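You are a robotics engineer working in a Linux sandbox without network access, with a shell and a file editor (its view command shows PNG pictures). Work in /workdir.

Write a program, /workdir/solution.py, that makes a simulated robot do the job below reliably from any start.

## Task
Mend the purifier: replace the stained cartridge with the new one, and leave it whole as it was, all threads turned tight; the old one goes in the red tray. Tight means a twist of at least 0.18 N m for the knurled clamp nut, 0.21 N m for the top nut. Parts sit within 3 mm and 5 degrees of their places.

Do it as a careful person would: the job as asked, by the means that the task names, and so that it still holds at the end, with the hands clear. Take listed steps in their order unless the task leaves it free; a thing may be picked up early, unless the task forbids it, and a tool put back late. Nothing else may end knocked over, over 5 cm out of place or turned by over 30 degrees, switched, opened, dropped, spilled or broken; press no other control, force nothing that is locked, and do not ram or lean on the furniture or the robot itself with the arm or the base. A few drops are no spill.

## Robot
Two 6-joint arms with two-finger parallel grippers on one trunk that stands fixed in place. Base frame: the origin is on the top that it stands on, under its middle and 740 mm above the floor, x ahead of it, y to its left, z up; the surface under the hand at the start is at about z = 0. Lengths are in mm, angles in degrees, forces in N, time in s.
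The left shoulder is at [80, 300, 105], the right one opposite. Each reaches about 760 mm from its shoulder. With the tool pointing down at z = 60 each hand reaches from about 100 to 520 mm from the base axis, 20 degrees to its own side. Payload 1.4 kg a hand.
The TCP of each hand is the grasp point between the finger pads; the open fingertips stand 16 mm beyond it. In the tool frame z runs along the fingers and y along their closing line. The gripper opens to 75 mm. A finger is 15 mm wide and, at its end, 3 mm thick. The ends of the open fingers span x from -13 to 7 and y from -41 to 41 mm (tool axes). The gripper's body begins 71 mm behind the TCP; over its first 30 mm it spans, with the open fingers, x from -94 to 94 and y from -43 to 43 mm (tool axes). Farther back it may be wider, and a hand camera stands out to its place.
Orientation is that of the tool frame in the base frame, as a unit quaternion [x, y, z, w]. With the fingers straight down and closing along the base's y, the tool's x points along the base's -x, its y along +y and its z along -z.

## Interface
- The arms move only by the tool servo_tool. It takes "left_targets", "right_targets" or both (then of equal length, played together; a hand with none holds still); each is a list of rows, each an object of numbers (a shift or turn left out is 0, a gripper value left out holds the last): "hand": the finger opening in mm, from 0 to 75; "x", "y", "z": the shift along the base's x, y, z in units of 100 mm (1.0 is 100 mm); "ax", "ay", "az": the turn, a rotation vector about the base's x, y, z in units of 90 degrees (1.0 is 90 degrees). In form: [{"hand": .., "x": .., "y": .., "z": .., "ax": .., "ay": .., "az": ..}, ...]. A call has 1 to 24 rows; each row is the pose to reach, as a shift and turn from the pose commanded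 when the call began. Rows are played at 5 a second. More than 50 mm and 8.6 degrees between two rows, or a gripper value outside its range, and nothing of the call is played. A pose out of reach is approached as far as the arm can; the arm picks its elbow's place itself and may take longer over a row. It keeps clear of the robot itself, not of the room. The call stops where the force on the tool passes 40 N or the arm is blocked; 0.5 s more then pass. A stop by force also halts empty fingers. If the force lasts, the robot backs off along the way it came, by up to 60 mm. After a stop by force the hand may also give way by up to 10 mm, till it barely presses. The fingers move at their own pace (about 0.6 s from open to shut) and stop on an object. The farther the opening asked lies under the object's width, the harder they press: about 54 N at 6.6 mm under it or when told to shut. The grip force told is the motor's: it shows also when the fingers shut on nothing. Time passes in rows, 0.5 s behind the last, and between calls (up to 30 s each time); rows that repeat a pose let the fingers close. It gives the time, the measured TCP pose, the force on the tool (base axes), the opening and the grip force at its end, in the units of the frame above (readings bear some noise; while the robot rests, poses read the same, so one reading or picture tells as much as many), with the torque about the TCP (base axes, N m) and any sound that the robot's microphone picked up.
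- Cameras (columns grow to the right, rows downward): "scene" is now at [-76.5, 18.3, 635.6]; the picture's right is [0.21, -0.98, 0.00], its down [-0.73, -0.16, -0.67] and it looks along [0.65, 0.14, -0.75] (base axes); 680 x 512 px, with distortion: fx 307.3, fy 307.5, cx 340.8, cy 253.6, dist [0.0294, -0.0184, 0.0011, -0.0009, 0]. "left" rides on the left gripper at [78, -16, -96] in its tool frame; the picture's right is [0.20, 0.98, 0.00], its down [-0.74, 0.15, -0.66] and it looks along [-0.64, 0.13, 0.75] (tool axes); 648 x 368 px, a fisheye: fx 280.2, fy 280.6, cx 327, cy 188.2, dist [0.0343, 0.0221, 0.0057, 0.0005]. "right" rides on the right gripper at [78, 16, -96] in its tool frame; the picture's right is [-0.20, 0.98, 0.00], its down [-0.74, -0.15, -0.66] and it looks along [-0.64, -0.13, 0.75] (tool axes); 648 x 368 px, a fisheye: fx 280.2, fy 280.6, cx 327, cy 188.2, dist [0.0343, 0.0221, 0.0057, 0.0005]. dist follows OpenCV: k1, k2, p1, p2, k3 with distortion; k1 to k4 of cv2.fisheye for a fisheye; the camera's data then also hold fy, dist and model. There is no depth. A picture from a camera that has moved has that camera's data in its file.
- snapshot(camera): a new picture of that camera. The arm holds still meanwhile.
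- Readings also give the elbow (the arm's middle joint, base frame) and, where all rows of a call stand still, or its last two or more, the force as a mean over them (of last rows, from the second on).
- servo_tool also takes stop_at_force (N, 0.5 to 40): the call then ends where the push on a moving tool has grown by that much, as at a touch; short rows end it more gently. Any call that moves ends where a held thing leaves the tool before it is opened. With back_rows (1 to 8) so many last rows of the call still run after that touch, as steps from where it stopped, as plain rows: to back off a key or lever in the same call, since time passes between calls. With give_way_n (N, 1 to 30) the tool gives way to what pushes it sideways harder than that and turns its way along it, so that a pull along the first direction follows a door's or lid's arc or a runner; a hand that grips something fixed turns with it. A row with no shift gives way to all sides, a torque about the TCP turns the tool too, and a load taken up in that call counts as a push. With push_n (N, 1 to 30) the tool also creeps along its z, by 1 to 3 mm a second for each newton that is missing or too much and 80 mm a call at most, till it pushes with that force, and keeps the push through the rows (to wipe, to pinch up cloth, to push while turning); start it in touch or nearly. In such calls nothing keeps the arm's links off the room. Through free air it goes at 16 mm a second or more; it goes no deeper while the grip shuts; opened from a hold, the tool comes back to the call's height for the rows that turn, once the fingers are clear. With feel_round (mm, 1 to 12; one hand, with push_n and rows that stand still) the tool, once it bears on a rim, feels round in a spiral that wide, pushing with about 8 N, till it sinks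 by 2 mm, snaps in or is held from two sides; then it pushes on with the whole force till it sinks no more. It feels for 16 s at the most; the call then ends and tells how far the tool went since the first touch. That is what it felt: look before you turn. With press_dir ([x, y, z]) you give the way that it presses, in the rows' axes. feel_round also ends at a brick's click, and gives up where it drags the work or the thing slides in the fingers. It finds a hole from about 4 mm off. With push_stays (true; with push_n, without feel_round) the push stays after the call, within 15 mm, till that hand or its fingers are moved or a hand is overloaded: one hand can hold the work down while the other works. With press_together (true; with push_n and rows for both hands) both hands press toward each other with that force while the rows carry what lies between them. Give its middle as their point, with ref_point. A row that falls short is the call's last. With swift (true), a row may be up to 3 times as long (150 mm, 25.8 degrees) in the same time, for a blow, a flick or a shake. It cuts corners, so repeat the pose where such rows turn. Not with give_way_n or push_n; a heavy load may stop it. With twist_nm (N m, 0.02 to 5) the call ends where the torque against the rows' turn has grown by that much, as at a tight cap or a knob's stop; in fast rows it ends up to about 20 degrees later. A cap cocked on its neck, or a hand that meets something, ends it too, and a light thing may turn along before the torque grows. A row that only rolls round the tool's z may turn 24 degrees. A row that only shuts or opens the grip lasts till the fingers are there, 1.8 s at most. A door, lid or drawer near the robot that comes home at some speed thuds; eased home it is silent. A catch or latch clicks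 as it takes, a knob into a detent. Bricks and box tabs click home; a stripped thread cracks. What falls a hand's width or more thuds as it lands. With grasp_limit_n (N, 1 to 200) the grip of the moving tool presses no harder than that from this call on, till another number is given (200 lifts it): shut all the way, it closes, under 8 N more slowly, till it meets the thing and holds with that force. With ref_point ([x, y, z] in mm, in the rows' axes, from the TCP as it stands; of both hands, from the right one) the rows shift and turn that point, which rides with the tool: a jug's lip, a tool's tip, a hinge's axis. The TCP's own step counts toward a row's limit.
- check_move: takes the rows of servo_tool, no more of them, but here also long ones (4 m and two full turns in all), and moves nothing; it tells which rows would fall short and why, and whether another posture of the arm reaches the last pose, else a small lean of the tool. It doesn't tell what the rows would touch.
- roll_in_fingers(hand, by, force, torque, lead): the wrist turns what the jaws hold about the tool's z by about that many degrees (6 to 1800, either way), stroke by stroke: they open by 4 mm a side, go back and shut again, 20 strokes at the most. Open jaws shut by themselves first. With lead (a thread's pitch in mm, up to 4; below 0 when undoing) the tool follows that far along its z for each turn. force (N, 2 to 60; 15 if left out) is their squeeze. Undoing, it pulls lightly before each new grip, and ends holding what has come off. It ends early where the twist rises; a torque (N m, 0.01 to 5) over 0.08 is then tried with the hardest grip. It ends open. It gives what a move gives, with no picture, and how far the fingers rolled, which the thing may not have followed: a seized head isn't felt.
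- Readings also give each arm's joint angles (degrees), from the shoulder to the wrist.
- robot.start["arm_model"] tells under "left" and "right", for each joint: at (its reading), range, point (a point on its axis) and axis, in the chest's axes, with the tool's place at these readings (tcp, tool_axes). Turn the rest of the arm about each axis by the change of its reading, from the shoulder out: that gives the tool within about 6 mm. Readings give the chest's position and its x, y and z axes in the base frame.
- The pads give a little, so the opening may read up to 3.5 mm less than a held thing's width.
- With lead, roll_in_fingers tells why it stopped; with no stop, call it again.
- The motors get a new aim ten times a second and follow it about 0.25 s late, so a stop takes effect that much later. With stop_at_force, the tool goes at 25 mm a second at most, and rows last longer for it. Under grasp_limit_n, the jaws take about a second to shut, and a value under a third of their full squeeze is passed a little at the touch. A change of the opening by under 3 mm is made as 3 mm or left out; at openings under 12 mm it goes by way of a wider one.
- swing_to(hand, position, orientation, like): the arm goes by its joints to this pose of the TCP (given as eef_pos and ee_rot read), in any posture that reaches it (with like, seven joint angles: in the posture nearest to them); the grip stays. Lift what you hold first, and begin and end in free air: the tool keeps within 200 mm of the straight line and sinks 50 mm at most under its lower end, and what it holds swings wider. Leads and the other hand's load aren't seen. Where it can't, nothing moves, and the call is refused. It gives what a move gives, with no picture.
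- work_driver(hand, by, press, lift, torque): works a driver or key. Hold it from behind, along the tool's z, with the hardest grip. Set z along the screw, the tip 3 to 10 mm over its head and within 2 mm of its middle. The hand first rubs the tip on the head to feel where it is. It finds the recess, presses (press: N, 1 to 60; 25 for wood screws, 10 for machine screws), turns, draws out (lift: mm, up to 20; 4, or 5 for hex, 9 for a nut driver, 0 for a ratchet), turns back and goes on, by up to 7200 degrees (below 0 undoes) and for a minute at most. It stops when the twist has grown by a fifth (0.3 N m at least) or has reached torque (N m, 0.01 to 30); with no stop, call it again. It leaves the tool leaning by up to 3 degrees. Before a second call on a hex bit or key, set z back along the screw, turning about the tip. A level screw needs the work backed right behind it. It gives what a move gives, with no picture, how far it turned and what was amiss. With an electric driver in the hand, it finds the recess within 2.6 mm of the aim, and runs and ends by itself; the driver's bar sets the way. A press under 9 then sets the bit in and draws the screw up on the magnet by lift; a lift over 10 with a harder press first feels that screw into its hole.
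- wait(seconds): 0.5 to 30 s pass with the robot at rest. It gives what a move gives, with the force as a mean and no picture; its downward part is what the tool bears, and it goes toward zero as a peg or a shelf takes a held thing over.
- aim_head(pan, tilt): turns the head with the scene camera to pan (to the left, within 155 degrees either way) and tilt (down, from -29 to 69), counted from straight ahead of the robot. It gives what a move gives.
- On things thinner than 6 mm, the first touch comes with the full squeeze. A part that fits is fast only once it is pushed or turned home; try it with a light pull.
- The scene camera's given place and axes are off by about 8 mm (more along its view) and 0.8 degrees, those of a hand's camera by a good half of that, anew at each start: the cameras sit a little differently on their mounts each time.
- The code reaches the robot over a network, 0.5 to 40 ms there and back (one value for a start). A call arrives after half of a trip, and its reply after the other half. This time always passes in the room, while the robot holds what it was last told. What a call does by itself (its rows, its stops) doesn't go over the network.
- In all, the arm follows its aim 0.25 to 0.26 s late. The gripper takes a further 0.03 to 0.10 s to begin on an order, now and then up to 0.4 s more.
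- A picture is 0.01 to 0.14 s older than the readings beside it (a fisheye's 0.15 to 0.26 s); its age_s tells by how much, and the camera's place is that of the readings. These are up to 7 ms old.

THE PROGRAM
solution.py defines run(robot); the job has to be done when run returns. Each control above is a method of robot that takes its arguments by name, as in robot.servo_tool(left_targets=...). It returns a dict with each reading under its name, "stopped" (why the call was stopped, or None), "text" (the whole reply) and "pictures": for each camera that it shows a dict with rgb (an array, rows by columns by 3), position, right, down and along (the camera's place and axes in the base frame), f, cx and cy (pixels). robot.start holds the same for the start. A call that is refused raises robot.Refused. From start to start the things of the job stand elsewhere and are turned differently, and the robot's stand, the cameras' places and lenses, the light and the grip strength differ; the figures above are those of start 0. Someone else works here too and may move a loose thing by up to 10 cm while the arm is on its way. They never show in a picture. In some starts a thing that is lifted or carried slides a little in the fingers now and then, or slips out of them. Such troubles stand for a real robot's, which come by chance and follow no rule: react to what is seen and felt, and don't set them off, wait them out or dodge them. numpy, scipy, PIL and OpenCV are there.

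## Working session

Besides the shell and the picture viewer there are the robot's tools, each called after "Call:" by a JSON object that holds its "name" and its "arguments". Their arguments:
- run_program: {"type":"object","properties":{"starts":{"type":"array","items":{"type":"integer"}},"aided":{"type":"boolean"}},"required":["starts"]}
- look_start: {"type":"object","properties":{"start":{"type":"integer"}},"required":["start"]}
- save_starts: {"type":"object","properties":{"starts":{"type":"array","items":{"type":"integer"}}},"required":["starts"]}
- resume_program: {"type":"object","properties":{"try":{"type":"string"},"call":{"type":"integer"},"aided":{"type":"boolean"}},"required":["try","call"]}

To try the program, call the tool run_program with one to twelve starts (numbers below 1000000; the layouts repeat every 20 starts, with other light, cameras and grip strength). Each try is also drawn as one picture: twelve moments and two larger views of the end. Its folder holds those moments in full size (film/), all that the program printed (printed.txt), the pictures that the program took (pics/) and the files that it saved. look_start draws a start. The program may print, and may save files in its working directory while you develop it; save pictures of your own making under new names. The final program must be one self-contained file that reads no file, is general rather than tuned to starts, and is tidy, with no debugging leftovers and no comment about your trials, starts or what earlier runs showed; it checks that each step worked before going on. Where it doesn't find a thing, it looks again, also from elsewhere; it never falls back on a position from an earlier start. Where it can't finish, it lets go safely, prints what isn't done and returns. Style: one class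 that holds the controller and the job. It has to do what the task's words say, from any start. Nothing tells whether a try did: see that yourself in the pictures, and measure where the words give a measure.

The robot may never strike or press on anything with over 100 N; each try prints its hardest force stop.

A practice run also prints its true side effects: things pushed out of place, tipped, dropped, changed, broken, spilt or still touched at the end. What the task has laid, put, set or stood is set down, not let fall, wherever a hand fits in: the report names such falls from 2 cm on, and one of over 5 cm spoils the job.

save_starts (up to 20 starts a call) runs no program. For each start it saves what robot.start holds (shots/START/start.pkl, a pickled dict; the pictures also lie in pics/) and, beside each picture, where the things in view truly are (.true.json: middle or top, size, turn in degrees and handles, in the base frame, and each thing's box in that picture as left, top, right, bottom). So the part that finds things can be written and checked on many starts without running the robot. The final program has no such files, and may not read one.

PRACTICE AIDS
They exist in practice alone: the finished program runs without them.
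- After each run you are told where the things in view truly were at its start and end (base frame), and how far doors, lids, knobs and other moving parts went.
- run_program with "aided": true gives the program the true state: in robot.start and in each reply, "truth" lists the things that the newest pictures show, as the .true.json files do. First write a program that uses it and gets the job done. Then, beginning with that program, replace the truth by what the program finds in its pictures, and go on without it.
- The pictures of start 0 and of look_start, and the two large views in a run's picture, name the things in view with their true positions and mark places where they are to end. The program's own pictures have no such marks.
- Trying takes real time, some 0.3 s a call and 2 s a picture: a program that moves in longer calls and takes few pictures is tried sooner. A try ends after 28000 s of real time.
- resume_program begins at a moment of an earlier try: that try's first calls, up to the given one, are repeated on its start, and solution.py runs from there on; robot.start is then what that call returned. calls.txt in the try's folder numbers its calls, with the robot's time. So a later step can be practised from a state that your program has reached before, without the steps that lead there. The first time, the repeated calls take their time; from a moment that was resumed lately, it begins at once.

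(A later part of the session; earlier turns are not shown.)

```bash
cd /workdir; cat src/e_arm.py; cat dev/r5.py dev/f.sh dev/r2.py
```

```text
# ---------------------------------------------------------------- the arms

JOINTS = [0, 1, 3, 4, 5, 6]
# An arm's error is a sum of joint offsets, sag of four joints, an offset of the tool, an offset
# of the base, and play that holds only near the present posture. These are their deviations.
PLAY = np.array([0.8, 0.8, 0.8, 0.3, 0.3, 0.3])
BACKLASH = 0.4
ERROR_SPREAD = np.r_[0.7, 0.7, 0.7, 1.5, 1.5, 2.5, [0.6] * 4, [1.5] * 3, [0.4] * 3, 12, 12, 2, 1.5, PLAY]


def make_arm(start, hand):
    model, chest = start["arm_model"][hand], np.array(start["chest position"])
    tool = pose(np.array(model["tcp"]) + chest)
    tool[:3, :3] = Rotation.from_matrix(np.array(model["tool_axes"]).T).as_matrix()
    points = np.array(model["point"])[JOINTS] + chest
    return Record(rest=np.array(model["at"])[JOINTS], limits=np.array(model["range"])[JOINTS], tool=tool,
                  points=points, axes=unit(np.array(model["axis"])[JOINTS]), base=points[0] * [1, 1, 0],
                  side=1 if hand == "left" else -1, mount=MOUNTS[hand], joints=np.array(model["at"])[JOINTS],
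                  error=np.zeros(len(ERROR_SPREAD)), doubt=np.diag(ERROR_SPREAD ** 2))


def forward(arm, joints):
    """The tool's pose at these joint angles, with a point on each joint's axis and that axis."""
    chain, points, axes = np.eye(4), np.empty((6, 3)), np.empty((6, 3))
    for k, (point, axis, angle) in enumerate(zip(arm.points, arm.axes, joints - arm.rest)):
        points[k], axes[k] = chain[:3, :3] @ point + chain[:3, 3], chain[:3, :3] @ axis
        step = pose(point, axis * angle)
        step[:3, 3] -= step[:3, :3] @ point
        chain = chain @ step
    return chain @ arm.tool, points, axes


def error_slopes(tool, points, axes):
    """How each term of the arm's error shifts and turns the tool; the first six are the joints'."""
    slopes = np.zeros((6, len(ERROR_SPREAD)))
    slopes[:3, :6], slopes[3:, :6] = np.radians(np.cross(axes, tool[:3, 3] - points)).T, axes.T
    levers = tool[:3, 3] - 100 * tool[:3, 2] - points
    load = axes[:, 1] * levers[:, 0] - axes[:, 0] * levers[:, 1]
    slopes[:, 6:10] = slopes[:, 1:5] * load[1:5] / [300, 300, 100, 100]
    slopes[:3, 10:13] = slopes[3:, 13:16] = tool[:3, :3]
    slopes[:3, 16:19], slopes[:, 20:] = np.eye(3), np.eye(6)
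    slopes[[0, 1, 5], 19] = np.radians(-tool[1, 3]), np.radians(tool[0, 3] - 280), 1
    return slopes


def true_tool(arm, joints):
    """Where the tool is believed to be at these joint readings, with the error and its slopes."""
    tool, points, axes = forward(arm, joints)
    slopes = error_slopes(tool, points, axes)
    error = slopes[:, :-6] @ arm.error[:-6] + play_kept(joints - arm.joints) * arm.error[-6:]
    return Record(pose=nudged(tool, error, tool[:3, 3]), error=error, slopes=slopes, points=points)


def solve_joints(arm, target, guess=None, margin=2.0):
    """The joint readings that truly put the tool at the target, or None if it is out of reach."""
    facing = -arm.side * bearing(target[:3, 3] - arm.base)
    joints = np.array([facing, 0, 90, 60, 90, 0] if guess is None else guess, float)
    weights = np.array([1, 1, 1, 3.5, 3.5, 3.5])
    for _ in range(16):
        tool = true_tool(arm, joints)
        turn = np.degrees(cv2.Rodrigues(target[:3, :3] @ tool.pose[:3, :3].T)[0][:, 0])
        miss = weights * np.r_[target[:3, 3] - tool.pose[:3, 3], turn]
        if norm(miss) < 0.2:
            room = np.minimum(joints - arm.limits[:, 0], arm.limits[:, 1] - joints)
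            return joints if room.min() > margin else None
        slopes = weights[:, None] * tool.slopes[:, :6]
        step = np.linalg.solve(slopes.T @ slopes + 0.01 * np.eye(6), slopes.T @ miss)
        joints += step * min(1, 35 / np.abs(step).max())
    return None


def play_kept(travel):
    """The play found in one posture says less the farther the joints turn from it."""
    return np.exp(-norm(travel) / 40)


def track_joints(arm, joints):
    kept = np.r_[np.ones(len(arm.error) - 6), np.full(6, play_kept(joints - arm.joints))]
    arm.joints, arm.error = joints, arm.error * kept
    arm.doubt = arm.doubt * np.outer(kept, kept) + np.diag((1 - kept ** 2) * ERROR_SPREAD ** 2)


def share_of(fit, prior, slopes, doubt):
    """A Kalman update: the part of a fit's change that falls to one of its causes, and the doubt left of it."""
    gain = doubt @ slopes.T @ inv(prior)
    return gain @ fit.change, doubt - gain @ (prior - fit.covariance) @ gain.T


def hand_pose(point, heading, pitch):
    """The tool with its grip point here, its fingers down and leaning by pitch toward the heading."""
    return pose(point, [0, 0, heading]) @ pose(turn=[0, 180 - pitch, 0]) @ pose(-GRIP_POINT)


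def heading_of(tool):
    return bearing(tool[:3, 1]) - 90


def pitch_of(tool):
    return np.degrees(np.arctan2(-tool[2, 0], -tool[2, 2]))


def grip_of(name, pitch):
    """The pose in tool axes of an upright part that is gripped at this pitch."""
    return inv(hand_pose((PARTS[name].height / 2 - PARTS[name].grip) * UP, 0, pitch))


def holding_upright(grip, middle, heading):
    """The tool's pose that has a part with this grip upright with its middle here."""
    return pose(middle, [0, 0, heading - heading_of(inv(grip))]) @ inv(grip)


def wide_for(name):
    return min(75.0, 2 * PARTS[name].radius + 22)


def lifted(transform, height):
    return pose(height * UP) @ transform


def hand_spheres(arm, opening):
    """Spheres (x, y, z, radius) that cover the hand: those of the fingertips, and those of the rest."""
    finger = np.array([[0, 1, 4, 6], [-3, 2, -3, 9], [-8, 4, -20, 12], [-26, 4, -24, 10], [-6, 12, -48, 15],
                       [-42, 9, -50, 14], [-78, 10, -72, 15]]) + [0, opening / 2, 0, 0]
    fingers = np.stack([finger, finger * [1, -1, 1, 1]], 1).reshape(-1, 4)
    body = [[x, y, -88, 20] for x in (-74, -35, 5) for y in (-45, 0, 45)]
    body += [[0, 0, -135, 36], [0, 0, -185, 42], [45, 0, -125, 22], [84, -17 * arm.side, -104, 30]]
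    return fingers[:6], np.vstack([fingers[6:], body])


def headroom(tool, spheres):
    """How far the spheres stay above the table."""
    return np.min(moved(tool, spheres[:, :3])[:, 2] - spheres[:, 3])


def stand_in(arm, name, grip, lying=False):
    """The grip on an upright stand-in for a part that is to be set down.

    With that on the table, the part is as nearly upright, or lying, as the table lets the hand come."""
    size, sense, spheres = PARTS[name], np.sign(pitch_of(inv(grip))), hand_spheres(arm, wide_for(name))[1]
    standing, level = range(0, 21, 2), range(90, 69, -2)
    for tilt in (*level, *standing) if lying else (*standing, *level):
        height = size.radius * np.sin(np.radians(tilt)) + size.height / 2 * np.cos(np.radians(tilt))
        result = grip @ pose(turn=-sense * tilt * grip[1, :3]) @ pose((size.height / 2 - height) * UP)
        if headroom(lifted(inv(result), size.height / 2), spheres) > 8:
            return result
    return grip


def clearances(tools, spheres, obstacles):
    """For each of the tool's poses, how far the spheres stay from the obstacles."""
    centres = np.array([moved(tool, spheres[:, :3]) for tool in tools])
    gaps = [solid.distance(local) for placed, solids in obstacles for local in [moved(inv(placed), centres)]
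            for solid in solids]
    return (np.min(gaps, axis=0) - spheres[:, 3]).min(1)


def steps_between(first, last, length, angle):
    """Poses on the straight way from the first to the last, no farther apart than length and angle."""
    shift, turn = last[:3, 3] - first[:3, 3], turn_of(last @ inv(first))
    count = int(max(norm(shift) / length, norm(turn) / angle)) + 1
    return [nudged(first, np.r_[shift, turn] * k / count, first[:3, 3]) for k in range(1, count + 1)]


def joint_steps(arm, first, last, length, angle):
    """Like steps_between, along the straight way in joint angles."""
    count = 1
    while True:
        tools = [true_tool(arm, joints).pose for joints in np.linspace(first, last, count + 1)]
        excess = max(max(norm(b[:3, 3] - a[:3, 3]) / length, norm(turn_of(b @ inv(a))) / angle)
                     for a, b in zip(tools, tools[1:]))
        if excess <= 1:
            return tools[1:]
        count = int(count * excess) + 1

import random
MOST_SETBACKS=4
class Dev2(Dev):
    """lets go of parts on purpose, to practise finding them"""
    began=0
    def step(self):
        self.began=self.n; return Dev.step(self)
    def call(self,control,**k):
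        if self.n-self.began>230: raise KeyboardInterrupt('step too long')
        return Dev.call(self,control,**k)
    def travel(self,hand,goal,opening=None):
        held=self.load_of(hand)
        if held:
            near=norm(self.tool(hand)[:2,3]-self.purifier[:2,3])<35; key=(held.name,'rod' if near else 'table')
            if key in self.events:
                self.events.remove(key); self.watch=(held.name,); R=self.rng; T=self.tool(hand); a=R.uniform(0,360)
                way=moved(pose(turn=[0,0,a]),[R.uniform(12,50) if near else R.uniform(0,10),0,R.uniform(5,25)])
                if near: way[:2]=unit(goal[:2,3]-T[:2,3])*norm(way[:2])
                end=nudged(T,np.r_[way,T[:3,1]*R.uniform(-5,35)*(not near)],T[:3,3]); rows=steps_between(T,end,12,8)
                if solve_joints(self.arms[hand],end,self.arms[hand].joints) is None: rows,end=[T],T
                self.held=None; Mender.play(self,hand,[*rows,end],{max(0,len(rows)-2):PARTS[held.name].width+14}); self.held=held
                self.say('INDUCED',key,(self.tool(hand)@held.grip)[:3,3],show=True); self.check_hold(hand,'left the tool')
        return Dev.travel(self,hand,goal,opening)
def run(robot):
    m=Dev2(robot); m.rng=random.Random(int(abs(robot.start['pictures']['scene']['rgb'].astype(float).sum())))
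    names=list(PARTS)
    m.events=[(n,'table') for n in m.rng.sample([n for n in names if n!='old cartridge'],2)]+[(m.rng.choice(['top nut','clamp nut','disc']),'rod')]
    m.say('events',m.events)
    try: m.mend()
    except BaseException: m.say(traceback.format_exc()[-300:],show=True)
    m.say('END fitted',len(m.fitted),f'wall {time.time()-T0:.0f}',show=True)
f () 
{ 
    awk -F'[[ ]' -v a=$2 -v b=$3 '$2>=a && $2<=b' 026_start$1/log.txt | grep -v "turn \|regrip\|hover\|down \|RUB" | awk '/TRUTH/{k=$0; sub(/^[^ ]* [^ ]* */,"",k); if(k==last) next; last=k} {print}' | cut -c1-${4:-150}
}
def run(robot):
    m=make(robot)
    try: m.mend()
    except Exception: m.say(traceback.format_exc()[-700:],show=True)
    m.say('END fitted',len(m.fitted),f'wall {time.time()-T0:.0f}',show=True)
```

```bash
cd /workdir; cat src/d_find.py; cat dev/dbg.py; cat dev/build.py
```

```text
# ---------------------------------------------------------------- finding things

def outlines(view, solids, placed):
    """The solids' outlines in the picture with their colours, the farthest first."""
    eye = moved(inv(placed), view.pose[:3, 3])
    ordered = sorted(solids, key=lambda solid: -norm(solid.core.mean(0) - eye))
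    return [(pixels(view, moved(placed, silhouette(solid, eye, 3.0)[0])), solid.colour) for solid in ordered]


def open_pixels(view, screens):
    """A mask of the pixels that show neither the hand's own fingers nor one of the screens."""
    height, width = view.image.shape[:2]
    spots = np.mgrid[0:height:4, 0:width:4][::-1].reshape(2, -1).T + 1.5
    clear = in_frame(view, spots, 0)
    if view.tool is not None:
        path = view.pose[:3, 3] + rays(view, spots)[:, None] * np.arange(50, 180, 3.0)[:, None]
        clear &= finger_distance(moved(inv(view.tool), path), view.opening).min(1) > 1.5
    mask = np.kron(clear.reshape(-(-height // 4), -1), np.ones((4, 4))).astype(np.uint8)[:height, :width].copy()
    for placed, solids in screens:
        if (placed[:3, 3] - view.pose[:3, 3]) @ view.pose[:3, 2] > 30:
            margin = min(6 * view.lens.focal[0] / norm(placed[:3, 3] - view.pose[:3, 3]), 8)
            for outline, _ in outlines(view, solids, placed):
                cv2.fillPoly(mask, [np.int32(np.round(outline))], 0)
                cv2.polylines(mask, [np.int32(np.round(outline))], True, 0, int(2 * margin) + 1)
    return mask > 0


def resemblance(view, solids, placed, usable):
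    """From 0 to 1, how well the colours in and round the body's outline agree with it."""
    drawn = outlines(view, solids, placed)
    corners = np.vstack([outline for outline, _ in drawn])
    rim = int(np.clip(0.12 * np.ptp(corners, axis=0).min(), 2, 12))
    left, top = np.maximum(np.floor(corners.min(0)).astype(int) - rim - 1, 0)
    right, bottom = np.maximum(np.ceil(corners.max(0)).astype(int) + rim + 2, 0)
    window = np.s_[top:bottom, left:right]
    labels = np.zeros(usable[window].shape, np.uint8)
    if not labels.size:
        return 0.0
    for label, (outline, _) in enumerate(drawn, 1):
        cv2.fillPoly(labels, [np.int32((outline - [left, top]) * 16)], label, shift=4)
    scores, areas = [], []
    for label, (_, colour) in enumerate(drawn, 1):
        inside = (labels == label) & usable[window]
        if colour and inside.sum() > 5:
            around = cv2.dilate(inside.astype(np.uint8), np.ones((2 * rim + 1,) * 2)) > 0
            around &= (labels == 0) & usable[window]
            likeness = view.colours[colour][window]
            spill = likeness[around].mean() if around.any() and colour != "table" else 0.0
            scores.append(likeness[inside].mean() * (1 - 0.8 * spill))
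            areas.append(inside.sum())
    whole = cv2.contourArea(cv2.convexHull(corners.astype(np.float32)))
    return np.average(scores, weights=np.sqrt(areas)) * min(1.0, 1.8 * sum(areas) / whole) if scores else 0.0


FLAT_STANCES = [pose(turn=[0, 0, yaw]) for yaw in range(0, 180, 15)]


def stances_of(name):
    """The poses that a part can rest in on a level top."""
    size = PARTS[name]
    lying = [pose(size.radius * UP, [0, 0, yaw]) @ pose(turn=[0, 90, 0]) for yaw in range(0, 360, 15)]
    return [pose(size.height / 2 * UP), *lying]


def at_rest(placed):
    """The upright or lying pose of a part that is nearest to this one."""
    if abs(placed[2, 2]) > 0.7:
        return pose(placed[:3, 3])
    return pose(placed[:3, 3], [0, 0, bearing(placed[:3, 2])]) @ pose(turn=[0, 90, 0])


def refine_body(view, solids, placed, screens, usable, reaches):
    """Fit a resting body from a guess of its pose, and score the fit from 0 to 1."""
    size = np.ptp(np.vstack([solid.core for solid in solids]), axis=0).max()
    scale = size * view.lens.focal[0] / norm(placed[:3, 3] - view.pose[:3, 3])
    prior = spread([15, 15, 0.5 if view.tool is None else 4], [0.7, 0.7, 12])
    fit = fit_body(view, solids, placed, prior, screens, reaches=[*(r for r in reaches if r < scale / 4), 4, 3, 2, 2])
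    fit.score = resemblance(view, solids, fit.pose, usable) * min(1.0, 0.4 + fit.support)
    return fit


def find_body(view, solids, stances, floor_at, screens=(), last=None):
    """Fit the body at its last place, or else at patches of its first solid's colour; the fits, best first.

    floor_at gives the height that the body would rest on at a place, or None where it can't be."""
    usable, eye, key = open_pixels(view, screens), view.pose[:3, 3], solids[0]
    for reaches in ((12, 9, 6), (24, 12, 9, 6)) if last is not None else ():
        fit = refine_body(view, solids, last, screens, usable, reaches)
        if fit.support > 0.75 and fit.count > 25 and fit.score > 0.1:
            fit.score = 1.0
            return [fit]
    mask = ((view.colours[key.colour] > 0.45) & usable).astype(np.uint8)
    _, _, sizes, middles = cv2.connectedComponentsWithStats(cv2.morphologyEx(mask, cv2.MORPH_OPEN, np.ones((2, 2))))
    guesses = [] if last is None else [(resemblance(view, solids, last, usable), last)]
    for area, ray in zip(sizes[1:, cv2.CC_STAT_AREA], rays(view, middles)[1:]):
        trials = []
        for stance in stances if ray[2] < -0.2 else []:
            middle = moved(stance, key.core.mean(0))
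            floor = floor_at(eye + ray * (middle[2] - eye[2]) / ray[2])
            if floor is not None:
                distance = (middle[2] + floor - eye[2]) / ray[2]
                placed = pose(eye + ray * distance - middle) @ stance
                if 0.06 < area / (np.ptp(key.core, axis=0).max() * view.lens.focal[0] / distance) ** 2 < 3:
                    trials.append((resemblance(view, solids, placed, usable), placed))
        trials.sort(key=lambda trial: -trial[0])
        guesses += trials[:2] + [trial for trial in trials[2:] if trial[1][2, 2] > 0.9][:1]
    guesses.sort(key=lambda guess: -guess[0])
    fits = [refine_body(view, solids, placed, screens, usable, (16, 12, 9, 6)) for score, placed in guesses[:5]
            if score > 0.15]
    return sorted(fits, key=lambda fit: -fit.score)


def find_leaflet(view):
    """The pose of the leaning leaflet, from the nearest long line between table and white, or None."""
    along = np.arange(-205, 206, 10.0)
    fronts, middles = np.mgrid[330:580:5, -400:451:25].reshape(2, -1)
    found = []
    for yaw in range(-24, 25, 2):
        def shown(colour, back, height):
            line = moved(pose(turn=[0, 0, yaw]), np.c_[np.full_like(along, back), along, np.full_like(along, height)])
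            return sampled(view.colours[colour], pixels(view, np.c_[fronts, middles, 0 * fronts][:, None] + line))

        scores = np.mean(shown("table", -9, 0) * shown("white", 5, 7) * (0.5 + 0.5 * shown("white", 110, 150)), 1)
        found += [(score, front, middle, yaw) for score, front, middle in zip(scores, fronts, middles) if score > 0.35]
    if not found:
        return None
    _, front, middle, yaw = max(found, key=lambda line: line[0] - line[1] / 600)
    return pose([front, middle, 0], [0, 0, yaw]) @ pose(turn=[0, LEAFLET_LEAN, 0])


def bare_table(view, points, screens=()):
    """Which points of the table the view shows as bare, and which it shows at all."""
    spots = pixels(view, points)
    seen = sampled(open_pixels(view, screens).astype(np.float32), spots) > 0.9
    return seen & (sampled(view.colours["table"], spots) > 0.4), seen



# ---------------- development harness
import pickle, time, base64, sys, traceback
T0=time.time()
np.set_printoptions(precision=1, suppress=True, linewidth=190)
MOST_SETBACKS=4
class Dev(Mender):
    n=0; watch=(); shots=0; log=None; tag=''
    def say(self,*a,show=False):
        if self.log is None: self.log=open('log.txt','w')
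        line=f"[{self.n} t{self.reading['clock']:.0f}] "+' '.join(str(np.round(x,2)) if isinstance(x,(float,np.floating)) else str(x) for x in a)
        self.log.write(line+'\n'); self.log.flush()
        if show: print(line)
    def call(self,control,**k):
        r=Mender.call(self,control,**k); self.n+=1
        extra={a:b for a,b in r.items() if not a.startswith(('stops so far','left_','right_','chest','head','text','clock','stopped','truth','pictures','taken','left joints','right joints'))}
        if r.get('stopped') or extra: self.say('  !',control,r.get('stopped'),extra)
        return r
    def state(self): return {k:v for k,v in self.__dict__.items() if k not in('robot','log','reading','rng')}
    def checkpoint(self,tag):
        pickle.dump(self.state(),open(f'state{self.n}.pkl','wb')); self.say('checkpoint',tag)
    def look(self,camera):
        v=Mender.look(self,camera); p=self.reading['pictures'][camera]
        pickle.dump(dict(pic=dict(p,rgb=cv2.imencode('.png',p['rgb'])[1]),camera=camera,pose=v.pose,tool=v.tool,opening=v.opening,state=self.state(),reading={a:b for a,b in self.reading.items() if a!='pictures'}),open(f'v{self.n}.pkl','wb'))
        for t in self.reading.get('truth') or []:
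            if any(w in t['name'] for w in self.watch): self.say('     TRUTH',t['name'],t.get('centre'),'tilt',t.get('tilt'),'yaw',t.get('yaw'))
        return v
    def sight_purifier(self,hand,view):
        a=view.tool.copy(); p=self.purifier; ok=Mender.sight_purifier(self,hand,view); self.say('  sight',hand,ok,view.tool[:3,3]-a[:3,3],turn_of(view.tool@inv(a)),LAST[0],'drift',(self.purifier-p)[:2,3],round(turn_of(self.purifier@inv(p))[2],1)); return ok
    def measure_grip(self,view):
        a=view.tool@self.held.grip; ok=Mender.measure_grip(self,view); b=view.tool@self.held.grip
        self.say('  grip',self.held.name,f'S{ok:.2f}',(b[:3,3]-a[:3,3])@pose(turn=[0,0,heading_of(view.tool)])[:3,:3],turn_of(b@inv(a))@view.tool[:3,:3],LAST[0],'w',view.opening); return ok
    def part_fits(self,name,view):
        f=Mender.part_fits(self,name,view); b=max(f,key=lambda x:x.score) if f else None; self.say('  spot',name,bool(f),b.pose[:3,3] if f else '',b.pose[:3,2] if f else '',LAST[1][:3]); return f
    def spot_tray(self,view):
        ok=Mender.spot_tray(self,view); self.say('  spot tray',ok,self.tray[:3,3] if ok else '',LAST[1]); return ok
    def brief(self,tag,hand,show=False):
        l=self.reading; T=self.tool(hand); o=self.purifier[:3,3]
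        at=(T@self.held.grip)[:3,3]-o-UP*PARTS[self.held.name].height/2 if self.held else moved(T,GRIP_POINT)-o
        self.say(tag,at,'hd',round(heading_of(T),1),'F',l[hand+'_ft_force'],'T',l[hand+'_ft_torque'],'w',l[hand+'_gripper_width'],show=show)
    def turn(self,nut,heading,*a,**k):
        r=Mender.turn(self,nut,heading,*a,**k); self.brief(f'  turn {nut.turned:.0f} h{nut.height:.1f} {a} {r}',self.held.hand); return r
    def regrip(self,nut,heading):
        Mender.regrip(self,nut,heading); self.brief('  regrip',self.held.hand)
    def bottom(self):
        T=self.tool(self.held.hand); return (moved(T@self.held.grip,[0,0,-PARTS[self.held.name].height/2])-self.purifier[:3,3])@pose(turn=[0,0,heading_of(T)])[:3,:3]
    def play(self,hand,targets,*a,**k):
        r=Mender.play(self,hand,targets,*a,**k); who=sys._getframe(1).f_code.co_name
        if who in('lower_on_rod','bring_over_rod','rub') and self.held:
            F=np.array(self.reading[hand+'_ft_force'])@pose(turn=[0,0,heading_of(self.tool(hand))])[:3,:3]
            self.say('    '+('hover' if who[0]=='b' else 'RUB' if who=='rub' else 'down'),self.held.name,self.bottom(),'F',F)
        return r
    def lower_on_rod(self,heading,rest):
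        n=self.n; Mender.lower_on_rod(self,heading,rest); self.say('  GATE',self.held.name,rest,'calls',self.n-n,self.bottom())
    def spot_on_rod(self,name,view):
        ok=Mender.spot_on_rod(self,name,view); self.say('  on rod',name,ok,self.above_seat,LAST[0]); return ok
    def step(self):
        self.checkpoint(f'stack {self.stack[-1:]} held {self.held and self.held.name} fitted {len(self.fitted)} wall {time.time()-T0:.0f}')
        try: return Mender.step(self)
        except Exception as e:
            self.say('SETBACK',repr(e),[f'{f.name}:{f.lineno}' for f in traceback.extract_tb(e.__traceback__)][1:],show=not isinstance(e,RuntimeError)); raise
    def press_down(self,hand,*a):
        r=Mender.press_down(self,hand,*a); self.brief(f'  press {r:.1f}',hand); return r
    def shut(self,hand,name,grip,*a):
        self.brief('  before shut '+name,hand); r=Mender.shut(self,hand,name,grip,*a); self.brief(f'  shut {r}',hand); return r
    def travel(self,hand,goal,opening=None):
        Mender.travel(self,hand,goal,opening); T=self.tool(hand); self.say('  travel',hand,goal[:3,3],'hd',round(heading_of(T)),'pitch',round(np.degrees(np.arcsin(-T[2,0]))),'miss',T[:3,3]-goal[:3,3],'w',self.opening(hand))
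LAST=['','']
_fit_edges,_find_body=fit_edges,find_body
def fit_edges(*a,**k):
    f=_fit_edges(*a,**k); LAST[0]=f's{f.support:.2f} n{f.count}'; return f
def find_body(*a,**k):
    f=_find_body(*a,**k); LAST[1]=[f'{x.score:.2f}/{x.support:.2f}' for x in f]; return f
def make(robot):
    m=Dev(robot)
    if STATE:
        s=pickle.loads(base64.b64decode(STATE)); m.__dict__.update(s)
    return m
"build.py [experiment.py [state.pkl]] -> solution.py"
import sys,glob,base64,pickle
src=''.join(open(f).read() for f in sorted(glob.glob('/workdir/src/[a-z]_*.py')))
if len(sys.argv)>1:
    st=''
    if len(sys.argv)>2:
        d=pickle.load(open(sys.argv[2],'rb')); d=d.get('state',d); st=base64.b64encode(pickle.dumps(d)).decode()
    src+=open('/workdir/dev/dbg.py').read()+f'\nSTATE={st!r}\n'+open(sys.argv[1]).read()
compile(src,'solution.py','exec'); open('/workdir/solution.py','w').write(src); print(len(src.splitlines()),'lines')
```

```bash
cd /workdir; sed -i 's/026_start\$1/${RUN:-027}_start$1/' dev/f.sh; source dev/f.sh; cd runs; for s in 60 66 67; do echo == $s; grep -n "INDUCED\|Setback\|SETBACK\|events\|END" 027_start$s/log.txt | cut -c1-160; done; ls
```

```text
== 60
1:[0 t0] events [('top nut', 'table'), ('housing', 'table'), ('top nut', 'rod')]
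50:[68 t127] INDUCED ('top nut', 'rod') [260.4 106.9 180.8]
51:[68 t127] SETBACK RuntimeError('the top nut slipped out of the fingers') ['step:1688', 'park:1393', 'travel:1846', 'check_hold:814']
119:[110 t184] SETBACK RuntimeError('the top nut is nowhere to be seen') ['step:1680', 'find_dropped:1668', 'seek_part:1138']
446:[407 t692] SETBACK RuntimeError('the housing slipped out of the fingers') ['step:1698', 'put_on:1631', 'bring_over_rod:1564', 'pick_up:1439', 'take:1359', '
494:[444 t753] INDUCED ('housing', 'table') [218.4  42.5 103.8]
495:[444 t753] SETBACK RuntimeError('the housing slipped out of the fingers') ['step:1698', 'put_on:1631', 'bring_over_rod:1564', 'pick_up:1433', 'stand_up:1427
497:[447 t761] END fitted 3 wall 3997
== 66
1:[0 t0] events [('new cartridge', 'table'), ('disc', 'table'), ('top nut', 'rod')]
52:[72 t129] INDUCED ('top nut', 'rod') [199.   98.5 178.6]
53:[72 t129] SETBACK RuntimeError('the top nut slipped out of the fingers') ['step:1688', 'park:1393', 'travel:1846', 'check_hold:814']
113:[110 t180] SETBACK RuntimeError("the left hand can't reach") ['step:1680', 'find_dropped:1668', 'seek_part:1133', 'viewpoints:1116', 'travel:1847', 'travel:
172:[147 t229] SETBACK RuntimeError("the left hand can't reach") ['step:1680', 'find_dropped:1668', 'seek_part:1133', 'viewpoints:1116', 'travel:1847', 'travel:
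231:[183 t281] SETBACK RuntimeError("the left hand can't reach") ['step:1680', 'find_dropped:1668', 'seek_part:1133', 'viewpoints:1116', 'travel:1847', 'travel:
232:[183 t281] END fitted 0 wall 1321
== 67
1:[0 t0] events [('new cartridge', 'table'), ('top nut', 'table'), ('disc', 'rod')]
120:[166 t303] INDUCED ('disc', 'rod') [327.9  16.8 175.4]
121:[166 t303] SETBACK RuntimeError('the disc slipped out of the fingers') ['step:1688', 'park:1393', 'travel:1846', 'check_hold:814']
218:[244 t424] INDUCED ('new cartridge', 'table') [280.1 234.7 102.3]
219:[244 t424] SETBACK RuntimeError('the new cartridge slipped out of the fingers') ['step:1698', 'put_on:1631', 'bring_over_rod:1573', 'travel:1846', 'check_ho
422:[453 t782] SETBACK RuntimeError('the right hand is caught on the rod') ['step:1698', 'put_on:1631', 'bring_over_rod:1564', 'pick_up:1439', 'take:1340', 'beg
486:[511 t861] INDUCED ('top nut', 'table') [161.7  36.6  65.7]
487:[511 t861] SETBACK RuntimeError('the top nut slipped out of the fingers') ['step:1698', 'put_on:1631', 'bring_over_rod:1573', 'travel:1846', 'check_hold:814
489:[512 t867] END fitted 4 wall 4652
002_start1
003_start18
004_start0
005_start8
006_start0
007_start0
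008_start0
009_start0
010_start0
011_start0
011_start11
012_start0
012_start1
012_start4
012_start6
013_start1
014_start1
015_start1
016_start0
016_start1
016_start11
016_start13
016_start16
016_start4
016_start6
016_start9
017_start22
017_start23
017_start24
017_start25
017_start27
017_start28
017_start30
017_start32
017_start33
017_start34
017_start35
017_start39
018_start39
019_start39
020_start32
021_start41
021_start43
021_start44
021_start48
021_start50
021_start52
021_start53
021_start54
021_start55
021_start57
021_start58
021_start59
022_start41
022_start43
022_start44
022_start48
022_start50
022_start52
022_start53
022_start54
022_start55
022_start57
022_start58
022_start59
024_start58
025_start58
026_start60
026_start62
026_start65
026_start66
026_start67
026_start69
026_start71
026_start75
027_start60
027_start66
027_start67
```

```bash
cd /workdir; rm -f runs/016_*/v*.pkl runs/017_*/v*.pkl; source dev/f.sh; cd runs; f 60 68 135 170; echo; sed -n 440,497p 027_start60/log.txt | cut -c1-190
```

```text
[68 t127] INDUCED ('top nut', 'rod') [260.4 106.9 180.8]
[68 t127] SETBACK RuntimeError('the top nut slipped out of the fingers') ['step:1688', 'park:1393', 'travel:1846', 'check_hold:814']
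[68 t127] checkpoint stack ['housing'] held None fitted 0 wall 728
[70 t128]      TRUTH top nut [267.0, 124.0, 148.0] tilt 22 yaw 15.0
[70 t128]   sight left 138 [-0.2  0.3  0.3] [-0.1 -0.2  0. ] s0.67 n138 drift [ 0.3 -0.5] -0.1
[70 t128]   on rod top nut False 0.0 s0.11 n7
[71 t128]   spot top nut False   []
[72 t131]   travel left [268.5 336.8 196.3] hd 10 pitch 16 miss [ 0.2 -0.2  0.8] w 74.7
[73 t131]   spot top nut False   ['0.31/0.86', '0.28/0.72', '0.27/0.61']
[74 t131]   spot top nut False   []
[75 t131]   spot top nut False   []
[77 t134]   spot top nut False   ['0.26/0.38', '0.26/0.38', '0.23/0.33']
[79 t136]   spot top nut False   []
[81 t138]   spot top nut False   ['0.29/0.83', '0.28/0.83', '0.28/0.88']
[82 t140]   travel left [251.9 210.7 196.3] hd -25 pitch 16 miss [ 0.2 -0.3  0.6] w 74.7
[83 t140]   sight left 167 [-0.2  0.3  0.2] [-0.3 -0.3 -0.1] s0.71 n167 drift [ 0.1 -0.1] 0.1
[83 t140]   spot top nut False   ['0.29/0.15', '0.28/0.14']
[84 t143]   travel left [268.5 336.8 196.3] hd 10 pitch 16 miss [-0.6 -0.8 -0.1] w 74.7
[85 t144]   travel right [ 251.9 -210.5  196.3] hd 25 pitch 16 miss [-0.7  0.2  0.4] w 75.0
[86 t144]   sight right 159 [ 1.7 -2.8  2.2] [ 0.4 -0.6 -0. ] s0.83 n159 drift [-0.   0.1] -0.0
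[86 t144]   spot top nut False   ['0.38/0.33', '0.38/0.33']
[87 t147]   travel right [ 268.5 -336.6  196.3] hd -10 pitch 16 miss [ 0.9  0.9 -0.4] w 75.0
[88 t150]   travel left [197.7 138.7 196.3] hd -80 pitch 16 miss [ 1.1  1.1 -0.9] w 74.7
[89 t150]   sight left 170 [-0.5 -0.1 -1.1] [ 0.1 -0.2  0.1] s0.67 n170 drift [0.1 0. ] -0.0
[89 t150]   spot top nut False   ['0.55/0.53', '0.53/0.47', '0.22/0.36']
[90 t154]   travel left [268.5 336.8 196.3] hd 10 pitch 16 miss [-1.3 -1.5  0.4] w 74.7
[91 t157]   travel right [ 197.7 -138.5  196.3] hd 79 pitch 16 miss [-0.1 -1.9  0. ] w 75.0
[92 t157]   sight right 166 [-0.4 -0.4  0.3] [-0.  -0.1 -0.1] s0.86 n166 drift [0.1 0.1] 0.0
[92 t157]   spot top nut False   ['0.46/0.42', '0.45/0.42', '0.45/0.33']
[94 t162]   travel right [ 268.5 -336.6  196.3] hd -10 pitch 16 miss [ 0.  -1.1 -0.1] w 75.0
[95 t164]   travel left [243.  191.7 196.3] hd 15 pitch 16 miss [ 1.3 -1.4 -0.1] w 74.7
[96 t164]   sight left 132 [-0.9  0.   0.5] [-0.1 -0.  -0.3] s0.65 n132 drift [0.2 0. ] 0.1
[96 t164]   spot top nut False   []
[97 t166]   travel left [268.5 336.8 196.3] hd 10 pitch 16 miss [1.2 2.5 0.1] w 74.7
[98 t167]   travel right [ 243.  -191.5  196.3] hd -15 pitch 16 miss [0.7 0.6 0.1] w 75.0
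[99 t167]   sight right 0 [0. 0. 0.] [-0. -0.  0.] s1.00 n10 drift [0. 0.] -0.0
[99 t167]   spot top nut False   ['0.41/0.67', '0.41/0.67']
[100 t169]   travel right [ 268.5 -336.6  196.3] hd -10 pitch 16 miss [0.9 1.  1.6] w 75.0
[101 t171]   travel left [234.1 420.8 196.3] hd 50 pitch 16 miss [-1.3 -0.7 -0.3] w 74.7
[102 t171]   sight left 0 [0. 0. 0.] [ 0. -0.  0.] s0.00 n0 drift [0. 0.] -0.0
[102 t171]   spot top nut False   []
[103 t174]   travel left [268.5 336.8 196.3] hd 11 pitch 16 miss [-1.2  1.4  0.6] w 74.7
[104 t176]   travel right [ 234.1 -420.6  196.3] hd -49 pitch 16 miss [ 0.1 -1.3 -0.8] w 75.0
[105 t176]   sight right 0 [0. 0. 0.] [0. 0. 0.] s0.00 n0 drift [0. 0.] -0.0
[105 t176]   spot top nut False   []
[106 t178]   travel right [ 268.5 -336.6  196.3] hd -11 pitch 16 miss [-1.3  0.  -0.2] w 75.0
[107 t181]   travel left [269.7 340.  196.3] hd -50 pitch 16 miss [ 0.7 -1.5 -0. ] w 74.7
[108 t181]   sight left 131 [ 1.  -1.9  0.8] [-0.4 -0.8  0. ] s0.87 n131 drift [-0.1  0.1] 0.0
[108 t181]   spot top nut False   ['0.76/0.53', '0.64/0.41', '0.64/0.47']
[109 t184]   travel right [ 269.7 -339.8  196.3] hd 50 pitch 16 miss [ 0.2  0.6 -0.8] w 75.0
[110 t184]   sight right 116 [ 1.2 -1.2  0.9] [ 0.7 -0.3 -0.1] s0.76 n116 drift [-0.1  0.1] -0.0
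[110 t184]   spot top nut False   []
[110 t184] SETBACK RuntimeError('the top nut is nowhere to be seen') ['step:1680', 'find_dropped:1668', 'seek_part:1138']
[110 t184] checkpoint stack ['housing'] held None fitted 0 wall 934
[112 t186]   sight left 165 [-0.2  0.3  0.3] [-0. -0.  0.] s0.79 n165 drift [-0.  -0.1] -0.0
[112 t186]   on rod top nut False 0.0 s0.18 n4
[113 t186]   spot top nut False   ['0.37/0.25', '0.36/0.31']
[114 t186]   spot top nut False   ['0.30/0.85', '0.29/0.79', '0.24/0.44']
[115 t186]   spot top nut False   ['0.37/0.31', '0.33/0.25']
[116 t186]   spot top nut False   []
[118 t189]   spot top nut False   ['0.24/0.33', '0.24/0.33', '0.20/0.22']
[120 t191]   spot top nut False   []
[122 t193]   spot top nut False   ['0.30/0.82', '0.29/0.82', '0.18/0.21']
[123 t195]   travel left [251.9 210.7 196.3] hd -25 pitch 16 miss [-0.1 -0.2  0.5] w 74.7
[124 t195]   sight left 172 [-0.2  0.1 -0.1] [-0.2 -0.2 -0.1] s0.73 n172 drift [ 0. -0.] 0.0
[124 t195]   spot top nut False   ['0.39/0.33', '0.29/0.21']
[125 t197]   travel left [268.5 336.8 196.3] hd 10 pitch 17 miss [ 0.3  0.  -0.1] w 74.7
[126 t199]   travel right [ 251.9 -210.5  196.3] hd 26 pitch 16 miss [1.5 0.4 1.3] w 75.0
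[127 t199]   sight right 162 [0.1 0.4 0.4] [ 0.1 -0.2  0.1] s0.85 n162 drift [ 0. -0.] -0.0
[127 t199]   spot top nut False   ['0.41/0.33', '0.39/0.33']
[128 t201]   travel right [ 268.5 -336.6  196.3] hd -10 pitch 16 miss [ 0.3 -0.7 -1.1] w 75.0
[129 t204]   travel left [197.7 138.7 196.3] hd -79 pitch 16 miss [ 0.1  0.5 -0.4] w 74.7
[130 t204]   sight left 168 [-0.1  0.4 -1. ] [ 0.2 -0.1  0.2] s0.66 n168 drift [ 0. -0.] -0.0
[130 t204]   spot top nut False   ['0.43/0.40', '0.40/0.33', '0.38/0.82']
[131 t208]   travel left [268.5 336.8 196.3] hd 9 pitch 16 miss [-0.7 -0.9  0.6] w 74.7
[132 t212]   travel right [ 197.7 -138.5  196.3] hd 79 pitch 16 miss [ 0.1  0.4 -0.2] w 75.0
[133 t212]   sight right 163 [-0.3 -0.2 -0.3] [-0.2 -0.   0.1] s0.84 n163 drift [0. 0.] 0.0
[133 t212]   spot top nut False   ['0.44/0.33', '0.44/0.33', '0.40/0.42']
[134 t216]   travel right [ 268.5 -336.6  196.3] hd -9 pitch 16 miss [-1.7  0.   0.3] w 75.0
[135 t217]   travel left [243.  191.7 196.3] hd 15 pitch 16 miss [-1.4  0.1 -1.1] w 74.7

[398 t679]   spot housing True [160.3   0.7  56.8] [0. 0. 1.] ['0.76/0.59', '0.42/0.23', '0.37/0.16']
[402 t684]      TRUTH top nut [278.0, -7.0, 16.0] tilt 85 yaw -141.0
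[402 t684]   spot housing True [160.    0.9  58. ] [0. 0. 1.] ['0.80/0.65', '0.79/0.65', '0.27/0.35']
[405 t688]   before shut housing [-119.3 -128.2   83.5] hd -71.5 F [-0.6, 0.8, -0.9] T [0.02, 0.01, -0.03] w 74.7
[406 t690]   shut True [-118.8 -127.9    3.4] hd -71.9 F [-0.3, 0.4, -0.1] T [0.0, -0.01, 0.05] w 55.7
[407 t692]   ! servo_tool stopped in row 7 (left hand): the held thing left the tool; the commanded pose is now the measured one {}
[407 t692] SETBACK RuntimeError('the housing slipped out of the fingers') ['step:1698', 'put_on:1631', 'bring_over_rod:1564', 'pick_up:1439', 'take:1359', 'lift:825', 'slide:818', 'play:1792
[407 t692] checkpoint stack ['clamp nut'] held None fitted 3 wall 3703
[409 t694]      TRUTH top nut [278.0, -7.0, 16.0] tilt 85 yaw -141.0
[409 t694]   spot housing False   ['0.53/0.36', '0.51/0.33', '0.44/0.24']
[410 t699]   travel left [268.5 336.8 196.3] hd 10 pitch 16 miss [ 1.3  0.6 -0.3] w 75.0
[411 t699]      TRUTH top nut [278.0, -7.0, 16.0] tilt 85 yaw -141.0
[411 t699]   spot housing False   ['0.58/0.43', '0.57/0.38', '0.41/0.21']
[412 t699]      TRUTH top nut [278.0, -7.0, 16.0] tilt 85 yaw -141.0
[412 t699]   spot housing False   []
[413 t699]      TRUTH top nut [278.0, -7.0, 16.0] tilt 85 yaw -141.0
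[413 t699]   spot housing True [ 43.3 414.   33.7] [ 0.1 -1.   0. ] ['0.45/0.58', '0.45/0.55', '0.36/0.29']
[415 t703]      TRUTH top nut [278.0, -7.0, 16.0] tilt 85 yaw -141.0
[415 t703]   spot housing False   ['0.65/0.45', '0.53/0.47', '0.41/0.33']
[417 t705]      TRUTH top nut [278.0, -7.0, 16.0] tilt 85 yaw -141.0
[417 t705]   spot housing False   ['0.72/0.53', '0.47/0.22', '0.34/0.28']
[419 t707]      TRUTH top nut [278.0, -7.0, 16.0] tilt 85 yaw -141.0
[419 t707]   spot housing False   ['0.57/0.43', '0.56/0.39', '0.46/0.28']
[420 t710]   travel left [251.9 210.7 196.3] hd -25 pitch 16 miss [-0.9 -0.6 -1. ] w 75.0
[421 t710]      TRUTH top nut [278.0, -7.0, 16.0] tilt 85 yaw -141.0
[421 t710]   sight left 268 [-0.1  0.3  0.1] [-0.   0.1  0. ] s0.76 n268 drift [ 0.1 -0.3] -0.0
[421 t710]   spot housing True [216.1  36.9  31.4] [-1.  -0.3  0. ] ['0.84/0.57', '0.81/0.54', '0.52/0.54']
[421 t710] checkpoint stack ['clamp nut'] held None fitted 3 wall 3782
[422 t714]   travel left [268.5 336.8 196.3] hd 10 pitch 16 miss [-1.  -0.8  0.7] w 75.0
[423 t718]   travel right [190.2  28.9 102.3] hd 18 pitch 5 miss [-1.7  0.5  0.1] w 75.0
[424 t718]      TRUTH top nut [278.0, -7.0, 16.0] tilt 85 yaw -141.0
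[424 t718]   spot housing False   ['0.68/0.40', '0.67/0.38', '0.62/0.35']
[425 t722]   travel right [ 268.5 -336.6  196.3] hd -11 pitch 16 miss [ 2.4 -0.6  0.5] w 75.0
[426 t722]      TRUTH top nut [278.0, -7.0, 16.0] tilt 85 yaw -141.0
[426 t722]   spot housing False   ['0.76/0.52', '0.57/0.40', '0.43/0.34']
[427 t722]      TRUTH top nut [278.0, -7.0, 16.0] tilt 85 yaw -141.0
[427 t722]   spot housing False   []
[428 t722]      TRUTH top nut [278.0, -7.0, 16.0] tilt 85 yaw -141.0
[428 t722]   spot housing False   ['0.14/0.12', '0.11/0.31', '0.11/0.29']
[430 t726]      TRUTH top nut [278.0, -7.0, 16.0] tilt 85 yaw -141.0
[430 t726]   spot housing False   ['0.64/0.48', '0.55/0.40', '0.55/0.38']
[432 t729]      TRUTH top nut [278.0, -7.0, 16.0] tilt 85 yaw -141.0
[432 t729]   spot housing False   ['0.76/0.52', '0.66/0.48', '0.57/0.35']
[434 t731]      TRUTH top nut [278.0, -7.0, 16.0] tilt 85 yaw -141.0
[434 t731]   spot housing True [222.9  44.7  31.4] [-0.9 -0.5  0. ] ['0.80/0.57', '0.69/0.50', '0.47/0.36']
[436 t742]   travel left [198.4  30.3 101.7] hd -149 pitch -40 miss [1.4 0.2 0.9] w 75.0
[437 t742]      TRUTH top nut [278.0, -7.0, 16.0] tilt 85 yaw -141.0
[437 t742]   spot housing False   ['0.68/0.41', '0.67/0.41', '0.60/0.40']
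[439 t744]      TRUTH top nut [278.0, -7.0, 16.0] tilt 85 yaw -141.0
[439 t744]   spot housing False   ['0.55/0.41', '0.54/0.32', '0.52/0.30']
[440 t746]   before shut housing [-78.7 -96.1  32.7] hd -149.3 F [0.0, 0.1, 0.0] T [0.02, 0.01, 0.02] w 75.0
[441 t748]   shut True [-57.1 -83.7 -24.7] hd -149.7 F [-0.6, -0.4, 0.9] T [-0.02, 0.01, 0.0] w 55.5
[443 t750]      TRUTH top nut [278.0, -7.0, 16.0] tilt 85 yaw -141.0
[443 t750]   grip housing S0.72 [ 5.1  0.5 14.6] [ 0.2 14.7 -0.2] s0.71 n84 w 55.5
[444 t753] INDUCED ('housing', 'table') [218.4  42.5 103.8]
[444 t753] SETBACK RuntimeError('the housing slipped out of the fingers') ['step:1698', 'put_on:1631', 'bring_over_rod:1564', 'pick_up:1433', 'stand_up:1427', 'park:1393', 'travel:1846', 'ch
[447 t761]   travel left [268.5 336.8 196.3] hd 10 pitch 16 miss [-0.2 -0.3 -0.2] w 74.6
[447 t761] END fitted 3 wall 3997
```

```bash
cd /workdir; source dev/f.sh; cd runs; f 66 72 111 170 | grep -v "sight" | head -70; sed -n 113p 027_start66/log.txt; echo; sed -n 405,424p 027_start67/log.txt | cut -c1-260
```

```text
[72 t129] INDUCED ('top nut', 'rod') [199.   98.5 178.6]
[72 t129] SETBACK RuntimeError('the top nut slipped out of the fingers') ['step:1688', 'park:1393', 'travel:1846', 'check_hold:814']
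[72 t129] checkpoint stack ['housing'] held None fitted 0 wall 759
[74 t130]      TRUTH top nut [179.0, 108.0, 149.0] tilt 27 yaw -73.0
[74 t130]   on rod top nut False 0.0 s0.06 n4
[75 t130]   spot top nut False   ['0.27/0.14', '0.26/0.14', '0.23/0.15']
[76 t134]   travel left [268.4 336.6 196.3] hd 10 pitch 16 miss [ 0.9 -0.7  0.4] w 74.5
[77 t134]   spot top nut False   []
[78 t134]   spot top nut False   ['0.25/0.29', '0.25/0.31', '0.12/0.08']
[79 t134]   spot top nut False   []
[81 t136]   spot top nut False   []
[83 t138]   spot top nut False   []
[85 t140]   spot top nut False   ['0.35/0.85', '0.35/0.77', '0.20/0.25']
[86 t142]   travel left [251.8 210.5 196.3] hd -26 pitch 16 miss [0.6 0.1 0.5] w 74.5
[87 t142]   spot top nut False   ['0.31/0.20', '0.29/0.21']
[88 t145]   travel left [268.4 336.6 196.3] hd 10 pitch 16 miss [ 0.2  1.6 -1.4] w 74.5
[89 t147]   travel right [ 251.8 -210.7  196.3] hd 25 pitch 16 miss [0.3 2.2 0. ] w 75.0
[90 t147]   spot top nut False   []
[91 t149]   travel right [ 268.4 -336.8  196.3] hd -10 pitch 16 miss [ 0.3 -1.6 -0.4] w 75.0
[92 t152]   travel left [197.6 138.5 196.3] hd -80 pitch 15 miss [-0.2  0.9 -0.9] w 74.5
[93 t152]   spot top nut False   ['0.38/0.30', '0.26/0.10', '0.24/0.08']
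[95 t157]   travel left [268.4 336.6 196.3] hd 10 pitch 16 miss [-0.3 -0.8 -0.1] w 74.5
[96 t161]   travel right [ 197.6 -138.7  196.3] hd 80 pitch 16 miss [-0.4  0.3  1.4] w 75.0
[97 t161]   spot top nut False   ['0.55/0.54', '0.51/0.46', '0.41/0.38']
[98 t164]   travel right [ 268.4 -336.8  196.3] hd -9 pitch 15 miss [ 1.2 -0.1 -0.6] w 75.0
[99 t166]   travel left [242.9 191.5 196.3] hd 15 pitch 16 miss [1.4 1.8 0.2] w 74.5
[100 t166]   spot top nut False   []
[101 t168]   travel left [268.4 336.6 196.3] hd 10 pitch 16 miss [1.7 1.4 0.3] w 74.5
[102 t170]   travel right [ 242.9 -191.7  196.3] hd -15 pitch 16 miss [-0.9  0.9 -0.3] w 75.0
[103 t170]   spot top nut False   []
[104 t172]   travel right [ 268.4 -336.8  196.3] hd -10 pitch 16 miss [ 0.9 -2.1  0. ] w 75.0
[105 t174]   travel left [234.  420.6 196.3] hd 50 pitch 16 miss [-1.5 -1.3 -0.4] w 74.5
[106 t174]   spot top nut False   []
[107 t176]   travel left [268.4 336.6 196.3] hd 10 pitch 16 miss [-0.5  1.   0.2] w 74.5
[108 t178]   travel right [ 234.  -420.8  196.3] hd -50 pitch 16 miss [ 1.   1.1 -1.3] w 75.0
[109 t178]   spot top nut False   []
[110 t180]   travel right [ 268.4 -336.8  196.3] hd -11 pitch 16 miss [-0.8 -1.2  0.9] w 75.0
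[110 t180] SETBACK RuntimeError("the left hand can't reach") ['step:1680', 'find_dropped:1668', 'seek_part:1133', 'viewpoints:1116', 'travel:1847', 'travel:1811', 'travel
[110 t180] checkpoint stack ['housing'] held None fitted 0 wall 942
[110 t180] SETBACK RuntimeError("the left hand can't reach") ['step:1680', 'find_dropped:1668', 'seek_part:1133', 'viewpoints:1116', 'travel:1847', 'travel:1811', 'travel:911']

[438 t748]   turn -1897 h104.8 (-3, 5) None [  2.5  -0.9 105.6] hd 17.9 F [-0.3, -1.3, 0.9] T [0.04, -0.18, 0.02] w 23.1
[439 t751]   regrip [ -0.1   0.4 106.2] hd -231.9 F [-1.9, -0.1, 0.7] T [-0.1, -0.02, 0.06] w 24.8
[440 t756]   turn -2006 h104.5 (-3, 5) None [  2.6   0.1 106.7] hd 18.1 F [-1.7, -2.1, 1.7] T [-0.01, -0.03, 0.0] w 24.8
[441 t759]   regrip [ -1.6   2.8 105.1] hd -232.2 F [-0.4, 0.2, -0.3] T [-0.07, -0.04, 0.05] w 23.4
[442 t764]   turn -2116 h104.5 (-3, 5) None [  5.    0.9 105.6] hd 18.0 F [-0.9, -1.2, 0.3] T [0.16, -0.18, -0.01] w 23.4
[443 t767]   regrip [ -0.4   1.  104.9] hd -232.1 F [0.2, 0.2, -0.6] T [-0.08, 0.04, 0.04] w 24.8
[444 t772]   ! servo_tool stopped in row 18 (right hand): the torque grew by the amount asked; the commanded pose is now the measured one {}
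[444 t772]   turn -2195 h104.5 (-3, 5) stopped in row 18 (right hand): the torque grew by the amount asked; the commanded pose is now the measured one [  3.2   1.5 105.9] hd 48.6 F [0.9, 0.3, 0.3] T [0.13, 0.1, -0.08] w 23.4
[445 t774]   regrip [ -0.7   1.6 104.7] hd -231.8 F [-0.1, -0.7, 0.7] T [0.01, 0.03, 0.03] w 24.5
[446 t776]   ! servo_tool stopped in row 3 (right hand): the torque grew by the amount asked; the commanded pose is now the measured one {}
[446 t776]   turn -2197 h104.5 (-3, 5) stopped in row 3 (right hand): the torque grew by the amount asked; the commanded pose is now the measured one [ -0.6   1.8 104.7] hd -233.4 F [-1.0, -1.1, 0.6] T [-0.04, 0.1, 0.07] w 24.1
[449 t778]      TRUTH new cartridge [328.0, -7.0, 59.0] tilt 0 yaw 138.0
[449 t778]   sight right 186 [-0.2  1.   0.1] [-0.  -0.5 -0. ] s0.65 n186 drift [ 0.4 -1.2] 0.2
[449 t778]   on rod clamp nut True -0.46 s0.24 n19
[449 t778] checkpoint stack ['clamp nut'] held None fitted 3 wall 4177
[450 t780]   ! servo_tool None {'right hand out of reach, approached as far as the arm can': 'row 1 (row 1: joint 4 at its end (1 is at the shoulder); short by 7.0 mm and 0.0 degrees)'}
[452 t781]   ! servo_tool None {'right hand out of reach, approached as far as the arm can': 'row 1 (row 1: joint 4 at its end (1 is at the shoulder); short by 4.0 mm and 0.0 degrees)'}
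[453 t782] SETBACK RuntimeError('the right hand is caught on the rod') ['step:1698', 'put_on:1631', 'bring_over_rod:1564', 'pick_up:1439', 'take:1340', 'begin:1316', 'travel:1847', 'travel:1811', 'travel:907', 'leave_rod:900']
[453 t782] checkpoint stack ['clamp nut'] held None fitted 3 wall 4193
[454 t788]   travel right [ 377.5 -418.2  148.5] hd -20 pitch 26 miss [0.2 0.1 0.7] w 74.9
```

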